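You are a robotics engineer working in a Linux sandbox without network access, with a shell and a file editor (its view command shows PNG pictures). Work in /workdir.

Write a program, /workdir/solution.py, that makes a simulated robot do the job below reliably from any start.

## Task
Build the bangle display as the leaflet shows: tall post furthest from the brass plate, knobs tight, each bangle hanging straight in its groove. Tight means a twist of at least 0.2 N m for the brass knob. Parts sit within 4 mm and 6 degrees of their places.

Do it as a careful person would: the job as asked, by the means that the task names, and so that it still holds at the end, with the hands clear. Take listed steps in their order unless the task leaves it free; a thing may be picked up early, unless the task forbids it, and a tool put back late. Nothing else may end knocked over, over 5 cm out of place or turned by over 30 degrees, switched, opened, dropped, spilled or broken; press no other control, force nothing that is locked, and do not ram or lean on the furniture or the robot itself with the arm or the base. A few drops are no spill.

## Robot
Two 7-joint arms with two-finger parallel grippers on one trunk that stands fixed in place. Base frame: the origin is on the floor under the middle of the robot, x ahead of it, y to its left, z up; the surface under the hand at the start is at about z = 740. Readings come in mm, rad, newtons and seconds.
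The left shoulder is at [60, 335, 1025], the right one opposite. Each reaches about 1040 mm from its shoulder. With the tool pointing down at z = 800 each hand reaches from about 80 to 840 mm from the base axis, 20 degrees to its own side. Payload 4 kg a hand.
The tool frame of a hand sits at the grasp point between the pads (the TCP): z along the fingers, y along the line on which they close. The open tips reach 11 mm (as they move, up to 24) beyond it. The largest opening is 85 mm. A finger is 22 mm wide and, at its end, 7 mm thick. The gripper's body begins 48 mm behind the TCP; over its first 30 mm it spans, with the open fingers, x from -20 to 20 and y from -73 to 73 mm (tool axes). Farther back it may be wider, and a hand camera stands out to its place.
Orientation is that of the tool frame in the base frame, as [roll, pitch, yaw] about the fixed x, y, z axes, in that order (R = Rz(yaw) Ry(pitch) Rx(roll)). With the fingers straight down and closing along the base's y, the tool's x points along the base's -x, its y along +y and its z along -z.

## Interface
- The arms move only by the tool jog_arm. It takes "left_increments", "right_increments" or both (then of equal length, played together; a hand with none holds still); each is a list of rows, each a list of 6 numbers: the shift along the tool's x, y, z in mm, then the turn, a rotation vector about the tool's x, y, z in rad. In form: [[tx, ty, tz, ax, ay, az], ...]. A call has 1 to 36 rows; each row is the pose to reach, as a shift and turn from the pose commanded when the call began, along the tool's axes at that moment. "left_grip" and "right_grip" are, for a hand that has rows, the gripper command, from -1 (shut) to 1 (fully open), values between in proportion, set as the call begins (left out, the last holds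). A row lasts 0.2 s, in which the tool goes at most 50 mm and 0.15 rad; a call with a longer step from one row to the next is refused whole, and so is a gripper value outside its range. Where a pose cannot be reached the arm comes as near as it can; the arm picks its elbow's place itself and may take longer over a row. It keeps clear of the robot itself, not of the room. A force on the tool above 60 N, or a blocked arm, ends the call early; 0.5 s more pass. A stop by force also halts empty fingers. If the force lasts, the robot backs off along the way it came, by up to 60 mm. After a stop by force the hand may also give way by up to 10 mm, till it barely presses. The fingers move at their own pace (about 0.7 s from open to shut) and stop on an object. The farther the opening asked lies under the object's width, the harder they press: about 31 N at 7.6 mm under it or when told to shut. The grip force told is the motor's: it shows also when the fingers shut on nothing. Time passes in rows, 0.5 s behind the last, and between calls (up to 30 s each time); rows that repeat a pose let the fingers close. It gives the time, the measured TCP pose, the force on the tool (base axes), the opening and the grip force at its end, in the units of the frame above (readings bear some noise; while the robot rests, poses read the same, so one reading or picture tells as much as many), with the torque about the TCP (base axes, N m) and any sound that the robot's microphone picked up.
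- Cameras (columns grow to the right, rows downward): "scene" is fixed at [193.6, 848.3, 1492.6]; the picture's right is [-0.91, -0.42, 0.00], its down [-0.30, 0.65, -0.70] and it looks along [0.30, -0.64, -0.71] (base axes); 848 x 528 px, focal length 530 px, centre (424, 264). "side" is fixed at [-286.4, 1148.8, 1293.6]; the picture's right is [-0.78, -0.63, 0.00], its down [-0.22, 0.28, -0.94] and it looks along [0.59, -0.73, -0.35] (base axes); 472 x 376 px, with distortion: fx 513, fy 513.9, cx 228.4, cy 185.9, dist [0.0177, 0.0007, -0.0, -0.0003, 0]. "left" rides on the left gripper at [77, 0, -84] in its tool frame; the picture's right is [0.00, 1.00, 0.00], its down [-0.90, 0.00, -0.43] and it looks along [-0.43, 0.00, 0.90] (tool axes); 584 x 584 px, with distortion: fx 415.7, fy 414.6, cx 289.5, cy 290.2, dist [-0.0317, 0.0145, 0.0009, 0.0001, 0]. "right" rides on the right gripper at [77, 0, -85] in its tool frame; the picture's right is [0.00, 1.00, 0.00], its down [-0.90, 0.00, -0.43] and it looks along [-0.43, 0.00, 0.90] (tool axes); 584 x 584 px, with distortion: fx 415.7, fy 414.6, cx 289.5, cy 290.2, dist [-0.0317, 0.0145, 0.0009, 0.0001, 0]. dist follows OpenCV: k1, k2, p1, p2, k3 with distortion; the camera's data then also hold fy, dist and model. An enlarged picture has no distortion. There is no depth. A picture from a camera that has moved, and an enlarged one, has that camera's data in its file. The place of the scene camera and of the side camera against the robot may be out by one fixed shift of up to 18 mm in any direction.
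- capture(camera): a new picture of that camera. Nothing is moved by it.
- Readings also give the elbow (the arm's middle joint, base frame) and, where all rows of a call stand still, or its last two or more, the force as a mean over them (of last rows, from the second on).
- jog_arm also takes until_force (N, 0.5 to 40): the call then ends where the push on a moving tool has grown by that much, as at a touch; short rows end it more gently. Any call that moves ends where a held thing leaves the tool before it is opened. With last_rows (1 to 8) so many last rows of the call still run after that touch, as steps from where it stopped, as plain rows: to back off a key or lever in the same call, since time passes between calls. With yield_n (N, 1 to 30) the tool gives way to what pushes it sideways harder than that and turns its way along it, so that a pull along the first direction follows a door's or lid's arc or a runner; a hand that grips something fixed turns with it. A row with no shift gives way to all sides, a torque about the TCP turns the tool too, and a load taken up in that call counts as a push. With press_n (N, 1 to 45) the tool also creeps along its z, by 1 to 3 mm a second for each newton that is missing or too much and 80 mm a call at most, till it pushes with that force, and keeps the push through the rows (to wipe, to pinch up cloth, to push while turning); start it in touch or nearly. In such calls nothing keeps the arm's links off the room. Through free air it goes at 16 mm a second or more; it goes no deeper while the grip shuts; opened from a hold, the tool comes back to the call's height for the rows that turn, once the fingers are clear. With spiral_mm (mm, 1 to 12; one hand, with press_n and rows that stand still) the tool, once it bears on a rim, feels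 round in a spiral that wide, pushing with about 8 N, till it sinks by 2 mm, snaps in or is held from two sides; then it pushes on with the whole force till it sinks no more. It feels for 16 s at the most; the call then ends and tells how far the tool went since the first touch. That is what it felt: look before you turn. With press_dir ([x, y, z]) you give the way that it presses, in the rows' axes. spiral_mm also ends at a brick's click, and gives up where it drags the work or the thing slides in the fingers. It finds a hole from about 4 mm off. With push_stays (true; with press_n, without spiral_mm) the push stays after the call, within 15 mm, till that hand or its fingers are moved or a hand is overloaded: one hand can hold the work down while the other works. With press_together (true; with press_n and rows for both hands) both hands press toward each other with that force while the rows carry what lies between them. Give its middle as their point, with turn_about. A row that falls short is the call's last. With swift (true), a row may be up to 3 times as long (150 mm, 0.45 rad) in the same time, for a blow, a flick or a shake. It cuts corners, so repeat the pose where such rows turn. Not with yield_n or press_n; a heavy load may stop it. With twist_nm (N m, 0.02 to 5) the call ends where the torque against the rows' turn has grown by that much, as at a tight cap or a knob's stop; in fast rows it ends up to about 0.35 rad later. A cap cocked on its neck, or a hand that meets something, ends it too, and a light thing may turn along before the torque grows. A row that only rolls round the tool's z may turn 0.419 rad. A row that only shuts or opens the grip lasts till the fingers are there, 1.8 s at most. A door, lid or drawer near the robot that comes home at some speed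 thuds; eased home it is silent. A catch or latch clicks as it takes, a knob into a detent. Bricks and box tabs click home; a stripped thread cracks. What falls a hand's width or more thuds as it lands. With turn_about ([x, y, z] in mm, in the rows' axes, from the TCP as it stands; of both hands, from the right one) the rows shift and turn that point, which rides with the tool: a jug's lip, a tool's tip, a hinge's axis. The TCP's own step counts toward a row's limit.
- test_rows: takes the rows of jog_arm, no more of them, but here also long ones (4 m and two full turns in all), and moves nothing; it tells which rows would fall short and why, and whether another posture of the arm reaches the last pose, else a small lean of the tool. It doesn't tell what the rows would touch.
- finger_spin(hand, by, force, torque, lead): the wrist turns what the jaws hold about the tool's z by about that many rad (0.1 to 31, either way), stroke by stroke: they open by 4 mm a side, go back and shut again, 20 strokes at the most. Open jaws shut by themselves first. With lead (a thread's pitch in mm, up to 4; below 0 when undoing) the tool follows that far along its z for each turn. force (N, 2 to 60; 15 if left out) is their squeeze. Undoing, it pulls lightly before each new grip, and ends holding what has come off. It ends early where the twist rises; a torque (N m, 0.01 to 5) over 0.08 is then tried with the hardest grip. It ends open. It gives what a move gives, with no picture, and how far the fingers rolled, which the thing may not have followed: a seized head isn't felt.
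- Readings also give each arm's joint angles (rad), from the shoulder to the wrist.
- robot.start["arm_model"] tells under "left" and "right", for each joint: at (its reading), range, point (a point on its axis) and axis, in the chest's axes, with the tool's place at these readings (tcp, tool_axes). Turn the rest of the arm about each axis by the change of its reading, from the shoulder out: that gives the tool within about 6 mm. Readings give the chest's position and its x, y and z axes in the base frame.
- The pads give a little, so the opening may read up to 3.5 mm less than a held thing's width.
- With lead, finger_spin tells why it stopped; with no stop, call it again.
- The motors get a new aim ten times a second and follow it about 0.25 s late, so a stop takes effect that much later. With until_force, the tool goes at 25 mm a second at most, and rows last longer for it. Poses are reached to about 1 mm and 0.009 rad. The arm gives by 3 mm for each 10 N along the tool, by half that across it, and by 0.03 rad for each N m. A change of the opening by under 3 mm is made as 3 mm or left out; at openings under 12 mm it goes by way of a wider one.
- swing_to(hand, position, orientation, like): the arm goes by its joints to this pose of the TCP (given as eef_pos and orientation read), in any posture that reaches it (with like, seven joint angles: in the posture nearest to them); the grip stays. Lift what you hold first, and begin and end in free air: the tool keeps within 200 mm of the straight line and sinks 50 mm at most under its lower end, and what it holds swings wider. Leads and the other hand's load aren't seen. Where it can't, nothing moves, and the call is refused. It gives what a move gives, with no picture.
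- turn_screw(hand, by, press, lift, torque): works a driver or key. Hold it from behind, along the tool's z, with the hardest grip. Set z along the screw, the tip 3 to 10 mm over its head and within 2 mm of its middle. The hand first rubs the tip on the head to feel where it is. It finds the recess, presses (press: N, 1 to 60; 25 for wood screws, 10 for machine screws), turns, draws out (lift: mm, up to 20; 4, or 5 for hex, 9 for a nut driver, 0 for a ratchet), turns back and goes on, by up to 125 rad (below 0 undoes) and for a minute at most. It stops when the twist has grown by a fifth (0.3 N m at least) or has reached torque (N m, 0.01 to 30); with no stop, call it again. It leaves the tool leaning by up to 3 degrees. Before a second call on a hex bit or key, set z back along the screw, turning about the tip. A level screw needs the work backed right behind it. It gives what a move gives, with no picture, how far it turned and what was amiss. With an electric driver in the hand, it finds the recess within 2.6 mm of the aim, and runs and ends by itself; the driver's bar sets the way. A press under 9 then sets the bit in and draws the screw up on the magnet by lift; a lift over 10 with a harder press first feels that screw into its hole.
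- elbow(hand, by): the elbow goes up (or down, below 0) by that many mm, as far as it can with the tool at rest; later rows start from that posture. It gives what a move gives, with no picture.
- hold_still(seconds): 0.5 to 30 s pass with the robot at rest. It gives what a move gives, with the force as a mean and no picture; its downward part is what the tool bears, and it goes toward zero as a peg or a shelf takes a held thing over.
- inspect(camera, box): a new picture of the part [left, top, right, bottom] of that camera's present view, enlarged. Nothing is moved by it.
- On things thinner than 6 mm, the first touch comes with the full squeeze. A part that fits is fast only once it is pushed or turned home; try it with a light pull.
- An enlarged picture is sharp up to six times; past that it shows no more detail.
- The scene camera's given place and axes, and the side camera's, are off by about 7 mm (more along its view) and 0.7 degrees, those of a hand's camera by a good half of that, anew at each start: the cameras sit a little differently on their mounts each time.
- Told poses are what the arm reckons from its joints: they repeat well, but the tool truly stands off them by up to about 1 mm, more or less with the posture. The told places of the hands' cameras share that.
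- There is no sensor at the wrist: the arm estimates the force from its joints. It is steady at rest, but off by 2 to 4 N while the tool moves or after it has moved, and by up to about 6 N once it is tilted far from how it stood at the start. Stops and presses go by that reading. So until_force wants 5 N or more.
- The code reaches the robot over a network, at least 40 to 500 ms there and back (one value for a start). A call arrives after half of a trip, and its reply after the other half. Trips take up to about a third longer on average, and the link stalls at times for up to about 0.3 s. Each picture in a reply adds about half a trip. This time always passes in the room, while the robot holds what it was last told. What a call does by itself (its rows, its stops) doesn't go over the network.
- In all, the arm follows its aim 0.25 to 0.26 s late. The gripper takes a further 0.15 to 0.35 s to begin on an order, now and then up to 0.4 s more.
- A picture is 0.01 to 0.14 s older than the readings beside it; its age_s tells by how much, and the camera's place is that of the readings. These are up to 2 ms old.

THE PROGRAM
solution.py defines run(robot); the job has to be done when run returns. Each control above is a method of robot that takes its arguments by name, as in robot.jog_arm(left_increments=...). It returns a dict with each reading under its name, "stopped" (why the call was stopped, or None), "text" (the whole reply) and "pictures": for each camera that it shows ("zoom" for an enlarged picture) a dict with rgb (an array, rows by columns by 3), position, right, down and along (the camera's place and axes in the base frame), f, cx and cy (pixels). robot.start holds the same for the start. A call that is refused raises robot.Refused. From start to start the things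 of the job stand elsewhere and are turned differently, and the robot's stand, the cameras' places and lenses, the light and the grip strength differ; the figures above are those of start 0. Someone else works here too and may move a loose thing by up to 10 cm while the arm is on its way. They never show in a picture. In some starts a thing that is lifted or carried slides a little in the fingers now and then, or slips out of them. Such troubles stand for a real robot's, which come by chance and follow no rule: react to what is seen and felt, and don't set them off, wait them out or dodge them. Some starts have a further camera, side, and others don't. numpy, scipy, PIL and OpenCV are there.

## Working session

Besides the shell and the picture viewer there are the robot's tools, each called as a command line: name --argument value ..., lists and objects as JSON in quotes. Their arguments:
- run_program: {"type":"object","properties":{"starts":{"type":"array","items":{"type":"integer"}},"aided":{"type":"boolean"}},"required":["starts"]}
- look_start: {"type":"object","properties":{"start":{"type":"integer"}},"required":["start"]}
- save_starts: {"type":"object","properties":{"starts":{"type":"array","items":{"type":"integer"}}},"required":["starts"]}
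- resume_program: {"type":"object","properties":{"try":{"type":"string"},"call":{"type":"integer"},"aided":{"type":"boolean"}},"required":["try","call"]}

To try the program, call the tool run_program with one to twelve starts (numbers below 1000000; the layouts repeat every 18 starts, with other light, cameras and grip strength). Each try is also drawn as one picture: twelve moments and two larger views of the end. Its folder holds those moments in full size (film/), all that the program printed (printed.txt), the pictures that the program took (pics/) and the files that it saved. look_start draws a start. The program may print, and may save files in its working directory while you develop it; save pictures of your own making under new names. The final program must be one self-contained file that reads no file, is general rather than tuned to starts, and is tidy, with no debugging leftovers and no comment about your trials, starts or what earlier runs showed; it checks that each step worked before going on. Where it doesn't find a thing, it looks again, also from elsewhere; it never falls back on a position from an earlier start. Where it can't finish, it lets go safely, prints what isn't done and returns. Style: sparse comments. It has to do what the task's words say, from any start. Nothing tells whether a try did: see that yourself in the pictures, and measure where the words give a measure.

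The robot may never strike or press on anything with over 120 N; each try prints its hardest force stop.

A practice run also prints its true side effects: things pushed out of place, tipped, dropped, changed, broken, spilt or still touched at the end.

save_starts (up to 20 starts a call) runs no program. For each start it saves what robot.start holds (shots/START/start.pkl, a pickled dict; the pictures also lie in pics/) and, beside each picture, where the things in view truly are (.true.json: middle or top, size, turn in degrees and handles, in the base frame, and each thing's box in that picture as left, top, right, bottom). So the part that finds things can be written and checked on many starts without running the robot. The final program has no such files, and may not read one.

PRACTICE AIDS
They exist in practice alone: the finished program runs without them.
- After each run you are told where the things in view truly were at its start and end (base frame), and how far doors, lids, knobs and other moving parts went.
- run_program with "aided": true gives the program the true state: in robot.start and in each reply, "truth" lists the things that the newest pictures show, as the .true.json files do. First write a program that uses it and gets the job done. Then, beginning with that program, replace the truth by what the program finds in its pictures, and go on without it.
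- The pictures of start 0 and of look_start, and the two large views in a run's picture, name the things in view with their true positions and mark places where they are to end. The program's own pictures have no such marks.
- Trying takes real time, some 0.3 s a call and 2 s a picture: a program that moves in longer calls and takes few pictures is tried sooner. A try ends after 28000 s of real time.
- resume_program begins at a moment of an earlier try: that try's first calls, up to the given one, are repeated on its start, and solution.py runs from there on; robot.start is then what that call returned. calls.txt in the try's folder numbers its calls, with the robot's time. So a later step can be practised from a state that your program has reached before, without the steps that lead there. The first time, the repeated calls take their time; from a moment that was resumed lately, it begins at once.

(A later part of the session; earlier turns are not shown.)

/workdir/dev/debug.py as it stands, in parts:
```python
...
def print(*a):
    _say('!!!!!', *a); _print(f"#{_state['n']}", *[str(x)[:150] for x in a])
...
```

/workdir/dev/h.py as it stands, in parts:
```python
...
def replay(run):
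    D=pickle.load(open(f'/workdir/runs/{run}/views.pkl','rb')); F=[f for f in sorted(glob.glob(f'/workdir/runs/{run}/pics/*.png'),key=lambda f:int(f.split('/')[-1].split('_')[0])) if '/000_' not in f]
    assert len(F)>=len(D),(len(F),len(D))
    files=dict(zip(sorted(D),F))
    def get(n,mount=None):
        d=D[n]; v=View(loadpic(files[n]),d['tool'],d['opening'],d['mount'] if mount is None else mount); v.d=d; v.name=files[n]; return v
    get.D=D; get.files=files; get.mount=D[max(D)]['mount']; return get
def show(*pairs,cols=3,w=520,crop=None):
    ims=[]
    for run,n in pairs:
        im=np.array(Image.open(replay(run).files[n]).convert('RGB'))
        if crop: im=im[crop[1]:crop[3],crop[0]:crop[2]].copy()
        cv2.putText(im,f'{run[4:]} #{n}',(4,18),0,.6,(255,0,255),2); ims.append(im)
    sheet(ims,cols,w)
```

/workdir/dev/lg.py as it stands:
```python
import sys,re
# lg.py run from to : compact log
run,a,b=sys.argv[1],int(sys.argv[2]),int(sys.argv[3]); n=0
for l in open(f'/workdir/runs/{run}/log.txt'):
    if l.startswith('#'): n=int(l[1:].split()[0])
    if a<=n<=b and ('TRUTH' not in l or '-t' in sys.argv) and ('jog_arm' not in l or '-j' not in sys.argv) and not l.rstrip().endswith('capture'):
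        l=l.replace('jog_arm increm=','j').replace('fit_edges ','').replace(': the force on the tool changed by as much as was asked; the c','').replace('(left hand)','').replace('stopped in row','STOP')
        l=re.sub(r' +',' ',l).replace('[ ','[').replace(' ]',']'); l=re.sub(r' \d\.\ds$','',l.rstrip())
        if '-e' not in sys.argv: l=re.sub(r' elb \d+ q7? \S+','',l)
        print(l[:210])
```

```bash
cd /workdir/dev; python3 -c "
from h import *
D=lambda r:sorted(replay(r).D)
for r in ('015_start50','015_start52','015_start53','015_start55'): print(r,[n for n in D(r) if 23<n<75])
show(('015_start50',44),('015_start50',47),('015_start50',54),('015_start52',31),('015_start53',31),('015_start55',33),cols=3,w=400)
" 2>&1 | tail -5
```

```text
KeyError: 44
015_start50 [24, 32, 34, 43, 45, 47, 51, 53, 55, 61, 63, 66, 68, 71, 73]
015_start52 [27, 29, 31, 34, 36, 38, 44, 45, 57, 60, 62, 65, 67, 70, 72]
015_start53 [27, 29, 31, 34, 36, 38, 46, 47, 59, 61, 68, 69]
015_start55 [27, 29, 33, 36, 38, 40, 46, 47, 57, 68]
```

```bash
cd /workdir/dev; python3 -c "
from h import *
show(('015_start50',43),('015_start50',45),('015_start50',55),('015_start52',27),('015_start52',29),('015_start55',29),cols=3,w=450)
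"; for r in 52 53 55; do python3 lg.py 015_start$r 23 72 -j -t | grep -E 'TRUTH short|NOTE short|AIM|!!!|Post q' | cut -c1-150 | awk '!s[$0]++' | head -16; echo; done
```

```text
!!!!! the short post: induced drop
 TRUTH short post (305.0, 311.0, 750.0) -22.0 90
 NOTE short post stray [389.8 361.9] 0.72 0.70 0.66 0.65 0.57 0.57 | (520.5 398.5 769.9) yaw 57.3 tilt 2.2*
 AIM short post (520.5 398.5 769.9) yaw 57.3 tilt 2.2 grip 1 tool [526.8 412.3 861.8] [-3.9 -5.7 -7.2]
 Post q 0.20 (514.9 405.6 774.5) yaw 61.7 tilt 6.9 d [3.1 8.4 4.8] [3.2 -5.6 4.4]
 Post q 0.26 (510.8 403.0 764.7) yaw 82.3 tilt 1.1 d [4. 10. -4.8] [3.1 -0. -4.9]
!!!!! the short post: the short post is not where it was
 NOTE short post stray [517.9 398.4] 0.56 0.49 0.46 0.46 0.44 0.44 |
 Post q 0.89 (500.6 388.4 749.6) yaw -7.7 tilt 0.1 d [-0.1 -1.4 0.3] [-0.2 -0. -0.2]
 FreePost q 0.79 (541.0 190.6 803.1) yaw 107.1 tilt 0.7 d [2.1 0.4 -2.] [-0. -0.5 -0.]
 FreePost q 1.00 (541.0 190.2 805.2) yaw 107.1 tilt 0.6 d [-0.3 0.1 2.1] [0. 0.1 -0.]
 Post q 0.64 (548.4 166.9 749.3) yaw -72.9 tilt 0.2 d [-0. 0.3 -0.2] [-0. 0.2 0.]
 NOTE short post stray [517.9 398.4] 0.61 0.57 0.47 0.45 0.43 0.41 | (376.5 338.7 750.4) yaw -60.0 tilt 90.3*
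!!!!! the short post: the hand has no room at the short post
 NOTE short post stray [312.7 313.3] 0.78 0.45 0.43 0.42 0.38 0.36 | (377.2 338.7 749.6) yaw -57.4 tilt 90.3*
 NOTE short post stray [313.4 313.3] 0.77 0.49 0.47 0.43 0.43 0.42 | (377.2 338.4 750.7) yaw -45.2 tilt 90.9*

!!!!! the short post: induced drop
 TRUTH short post (394.0, 393.0, 791.0) -160.0 82
 NOTE short post stray [434.2 327.2] 0.60 0.58 0.57 0.57 0.56 0.52 | (390.5 384.1 770.5) yaw 55.7 tilt 3.2*
 AIM short post (390.5 384.1 770.5) yaw 55.7 tilt 3.2 grip 0 tool [384.4 379.9 906.3] [0.3 0.4 -10.]
 Post q 0.29 (389.6 383.9 773.3) yaw 54.1 tilt 2.3 d [-0.6 0.6 2.8] [1. 0.7 -1.6]
 Post q 0.32 (399.4 379.2 772.5) yaw 92.8 tilt 2.3 d [-4.2 -9.3 1.7] [0.8 3. 7.2]
!!!!! the short post: the short post is not where it was
 NOTE short post stray [387.3 382.1] 0.76 0.75 0.65 0.42 0.41 0.40 | (421.2 321.4 780.1) yaw 78.0 tilt 82.1*
 Post q 0.94 (575.8 373.8 749.2) yaw 15.0 tilt 0.1 d [-0.3 -1.6 0.1] [-0.1 -0. 0.7]
 FreePost q 0.74 (566.2 136.0 805.1) yaw 108.3 tilt 0.3 d [1.1 0.1 0.1] [0.1 -0.3 0.4]
 FreePost q 1.00 (566.0 135.7 807.1) yaw 108.4 tilt 0.3 d [-0.2 0.3 2.] [0.1 0. 0.1]
 Post q 0.91 (573.9 113.7 748.6) yaw -71.5 tilt 0.1 d [0. 0.3 -0.7] [-0.1 0.1 0.2]
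 AIM short post (421.2 321.4 780.1) yaw 78.0 tilt 82.1 grip 1 tool [389.7 403.8 809.7] [1.7 -5.8 -8.]
 Post q 0.71 (420.7 320.8 778.0) yaw 107.0 tilt 81.3 d [1.9 0.9 -0.7] [0.4 -0.8 4.5]
 Post q 0.50 (421.4 321.1 778.3) yaw -159.9 tilt 81.6 d [1. -1.5 -0.5] [-0.4 -0.3 29.8]
 AIM short post (420.7 320.8 778.0) yaw 107.0 tilt 81.3 grip 1 tool [389.7 403. 808.8] [2. -5.6 -8.1]

!!!!! the short post: induced drop
 TRUTH short post (355.0, 530.0, 10.0) 68.0 90
 NOTE short post stray [415.8 358.8] 0.60 0.56 0.45 0.45 0.44 0.43 | (627.2 285.5 769.7) yaw 10.3 tilt 91.2*
 AIM short post (627.2 285.5 769.7) yaw 10.3 tilt 91.2 grip 4 tool [629.3 211. 784.6] [2.9 6.3 -7.2]
 Post q 0.33 (627.1 284.7 769.7) yaw 11.6 tilt 91.7 d [-0.1 -0.1 0.8] [-0. 0.6 0.5]
 Post q 0.32 (628.4 280.4 759.0) yaw 7.8 tilt 85.5 d [1. -10.6 5.4] [-5.6 -0.2 -3.7]
!!!!! the short post: the short post is not where it was
 NOTE short post stray [636.8 217.5] 0.65 0.65 0.64 0.60 0.55 0.53 | (739.1 305.2 741.3) yaw 25.2 tilt 5.7*
 Post q 0.82 (563.5 351.6 749.5) yaw -5.9 tilt 0.2 d [-0.1 -1.3 -0.3] [-0.1 0. 0.4]
 FreePost q 0.68 (622.8 171.3 804.5) yaw 98.4 tilt 0.3 d [1.9 0.3 -0.1] [0. -0.4 0.]
 FreePost q 0.74 (624.3 163.1 798.4) yaw 98.4 tilt 3.0 d [38.5 0. 13.2] [-0.1 -9.1 -0.]
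 FreePost q 0.74 (622.8 171.4 804.1) yaw 98.5 tilt 0.4 d [-43.4 0.3 11.7] [0. 11.5 0.]
 FreePost q 0.74 (622.8 171.4 804.1) yaw 98.5 tilt 0.4 d [2. 0.3 7.4] [0. -0.5 0.1]
 FreePost q 1.00 (622.5 171.0 806.6) yaw 98.6 tilt 0.3 d [-0.3 0.3 2.1] [0.1 0. 0.1]
 Post q 0.86 (625.9 148.6 749.1) yaw -81.6 tilt 0.3 d [-0.1 0.3 -0.2] [-0.2 0.3 0.3]
 AIM short post (739.1 305.2 741.3) yaw 25.2 tilt 5.7 grip 1 tool [738.5 314.9 833.9] [3. -5.7 -7.7]
```

View /tmp/m1.png

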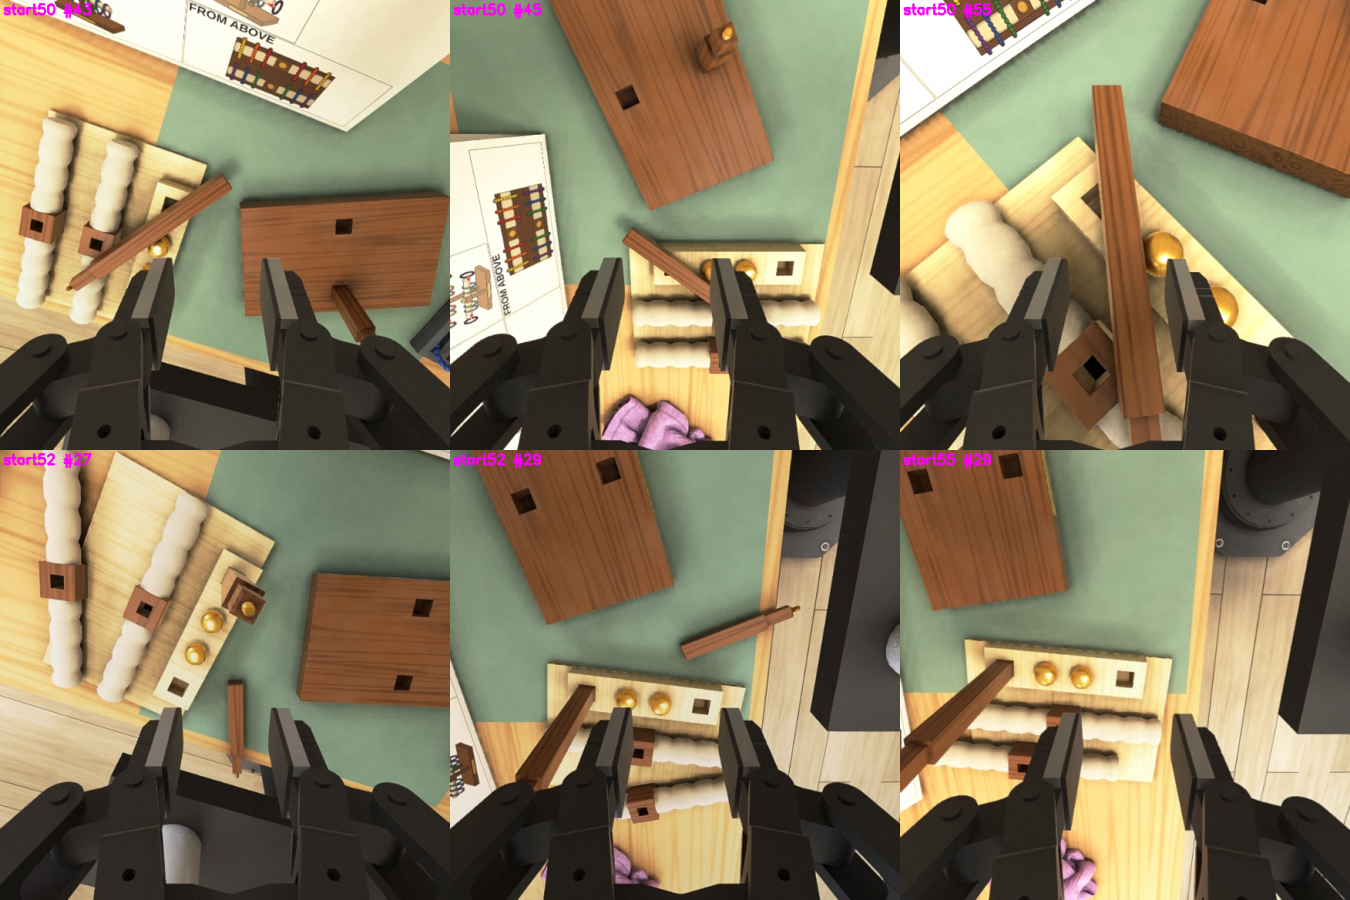

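```bash
cd /workdir/dev; for a in "51 196 232" "53 144 240" "57 182 330"; do set -- $a; python3 lg.py 015_start$1 $2 $3 -j | grep -E 'DROPPED|NOTE knob|AIM|!!!|HELD' | cut -c1-150 | awk '!s[$0]++' | head -24; python3 -c "
from h import *
print([n for n in sorted(replay('015_start$1').D) if $2<n<$3])"; done
```

```text
DROPPED knob [439.6 353.7 833.2]
!!!!! the tall knob: induced drop
 NOTE knob stray [426.5 353.3] 0.54 0.51 0.50 0.50 0.46 0.45 | (487.0 347.9 746.2) yaw -85.6 tilt 89.7*
 AIM knob (487.0 347.9 746.2) yaw -85.6 tilt 89.7 grip 4 tool [485.8 356. 755.7] [1.1 -7. -7.]
!!!!! the tall knob: the knob is not where it was
 NOTE knob stray [488.4 339.] 0.54 0.52 0.50 0.47 0.46 0.45 | (482.5 345.9 748.5) yaw 133.8 tilt 105.1*
 AIM knob (482.5 345.9 748.5) yaw 133.8 tilt 105.1 grip 4 tool [478.7 349.6 759.8] [3.6 -3.5 -8.7]
!!!!! the tall knob: the hand has no room at the knob
 NOTE knob stray [490.7 337.1] 0.50 0.50 0.48 0.48 0.47 0.45 | (482.4 345.6 748.5) yaw 136.1 tilt 103.2*
 AIM knob (482.4 345.6 748.5) yaw 136.1 tilt 103.2 grip 4 tool [478.2 349.5 759.7] [3.9 -3.6 -8.5]
 AIM knob (484.8 346.7 748.8) yaw -151.4 tilt 93.4 grip 5 tool [486.4 343.8 765.1] [1.3 -4.9 -8.6]
 NOTE knob stray [488.5 340.8] 0.53 0.47 0.45 0.45 0.44 0.43 | (490.9 331.0 750.5) yaw -90.0 tilt 116.3*
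 AIM knob (490.9 331.0 750.5) yaw -90.0 tilt 116.3 grip 2 tool [491. 343.7 760.5] [-0. -4.4 -9.]
[200, 202, 205, 208, 210, 213, 216, 218, 221, 225, 228, 230]
DROPPED knob [493.5 283.5 842.6]
!!!!! the short knob: induced drop
 NOTE knob stray [481. 283.5] 0.66 0.66 0.64 0.63 0.63 0.63 | (497.8 230.9 747.1) yaw 98.9 tilt 80.1* | (526.9 360.1 769.0) yaw 178.7 tilt 31.8*
 AIM knob (526.9 360.1 769.0) yaw 178.7 tilt 31.8 grip 0 tool [513.8 362.1 791.3] [5.1 -0.1 -8.6]
 AIM knob (524.1 361.9 783.1) yaw -6.2 tilt 176.3 grip 4 tool [517.3 355.7 791.6] [5.1 4.5 -7.4]
 AIM knob (523.5 362.5 770.1) yaw -0.0 tilt 0.0 grip 0 tool [523.5 362.5 796.1] [-0. 0. -10.]
 AIM knob (522.9 361.6 769.8) yaw 0.0 tilt 0.0 grip 0 tool [522.9 361.6 795.8] [-0. -0. -10.]
 HELD [-0.4 -1. 0.9] [-0. -0. 0.]
!!!!! the tall knob: the hand has no room at the knob
 NOTE knob stray [495. 239.4] 0.59 0.58 0.55 0.55 0.54 0.54 | (491.1 243.8 742.7) yaw -45.7 tilt 57.1*
[148, 150, 152, 160, 163, 169, 231, 234, 236, 239]
DROPPED knob [524. 360.9 831.3]
!!!!! the tall knob: induced drop
 NOTE knob stray [524.3 360.8] 0.59 0.58 0.57 0.56 0.55 0.55 | (522.9 365.4 771.9) yaw -45.3 tilt 79.1*
 AIM knob (522.9 365.4 771.9) yaw -45.3 tilt 79.1 grip 3 tool [525.7 362.3 787.4] [1.3 -1.4 -9.8]
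 AIM knob (524.7 361.1 782.5) yaw 134.5 tilt 178.1 grip 4 tool [516.8 366.2 790.7] [5.9 -3.7 -7.2]
 AIM knob (524.7 360.8 783.3) yaw 134.4 tilt 177.0 grip 4 tool [516.8 366.3 791.3] [5.9 -3.9 -7.]
 NOTE knob stray [494.5 433.4] 0.65 0.64 0.64 0.64 0.63 0.63 | (504.1 434.8 759.8) yaw 44.7 tilt 136.8*
 AIM knob (504.1 434.8 759.8) yaw 44.7 tilt 136.8 grip 4 tool [502.6 433.7 772.3] [0.6 0.2 -10.]
 AIM knob (500.5 433.0 761.4) yaw 2.6 tilt 161.6 grip 4 tool [491.9 437.4 769.4] [6.3 -3.6 -6.9]
 AIM knob (503.7 426.5 751.4) yaw -23.1 tilt 51.2 grip 0 tool [490.7 442. 767.7] [5. -6. -6.3]
 AIM knob (499.3 432.1 762.7) yaw -71.3 tilt 166.4 grip 4 tool [488.6 434.9 768.8] [8. -2.5 -5.5]
!!!!! the tall knob: the knob is not where it was
 NOTE knob stray [500.6 430.4] 0.63 0.62 0.62 0.60 0.58 0.58 | (497.5 437.1 749.7) yaw -43.4 tilt 56.2*
 AIM knob (497.5 437.1 749.7) yaw -43.4 tilt 56.2 grip 1 tool [499.2 437.5 769.7] [0.1 -0.1 -10.]
 AIM knob (500.3 425.8 751.6) yaw 128.8 tilt 48.5 grip 0 tool [504.9 443.8 769.3] [-3. -6.5 -7.]
 AIM knob (500.4 425.2 754.1) yaw 135.4 tilt 56.1 grip 0 tool [494.6 445.6 768.8] [3.2 -7.6 -5.7]
 AIM knob (495.5 427.2 757.8) yaw -46.8 tilt 87.2 grip 3 tool [500.2 431.4 772.6] [0.4 0.3 -10.]
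 NOTE knob stray [502.3 433.1] 0.64 0.63 0.63 0.63 0.62 0.62 | (505.0 428.9 749.5) yaw 134.7 tilt 48.7*
 AIM knob (505.0 428.9 749.5) yaw 134.7 tilt 48.7 grip 0 tool [489.2 440.4 766.7] [6.1 -4.4 -6.6]
 AIM knob (495.5 426.9 757.6) yaw -42.3 tilt 85.2 grip 3 tool [499.6 430.9 772.7] [0.6 0.6 -10.]
!!!!! the tall knob: the hand has no room at the knob
 NOTE knob stray [501.5 431.7] 0.70 0.66 0.66 0.65 0.63 0.63 | (500.0 432.1 758.3) yaw -180.0 tilt 177.7*
 AIM knob (500.0 432.1 758.3) yaw -180.0 tilt 177.7 grip 4 tool [492.1 437. 766.7] [5.8 -3.5 -7.3]
 AIM knob (501.7 432.5 761.3) yaw -133.4 tilt 161.3 grip 4 tool [494.2 436.9 770.4] [5.3 -3.5 -7.7]
[186, 188, 190, 193, 211, 213, 215, 218, 220, 228, 230, 233, 235, 239, 242, 244, 246, 248, 256, 258, 262, 264, 266, 269, 271, 273, 275, 277, 283]
```

```bash
cd /workdir; ls; wc -l src/*.py
```

```text
dev
pics
runs
shots
solution.py
src
start0
  131 src/a_base.py
  639 src/b_see.py
  240 src/c_arm.py
  329 src/d_job.py
  470 src/e_job.py
 1809 total
```

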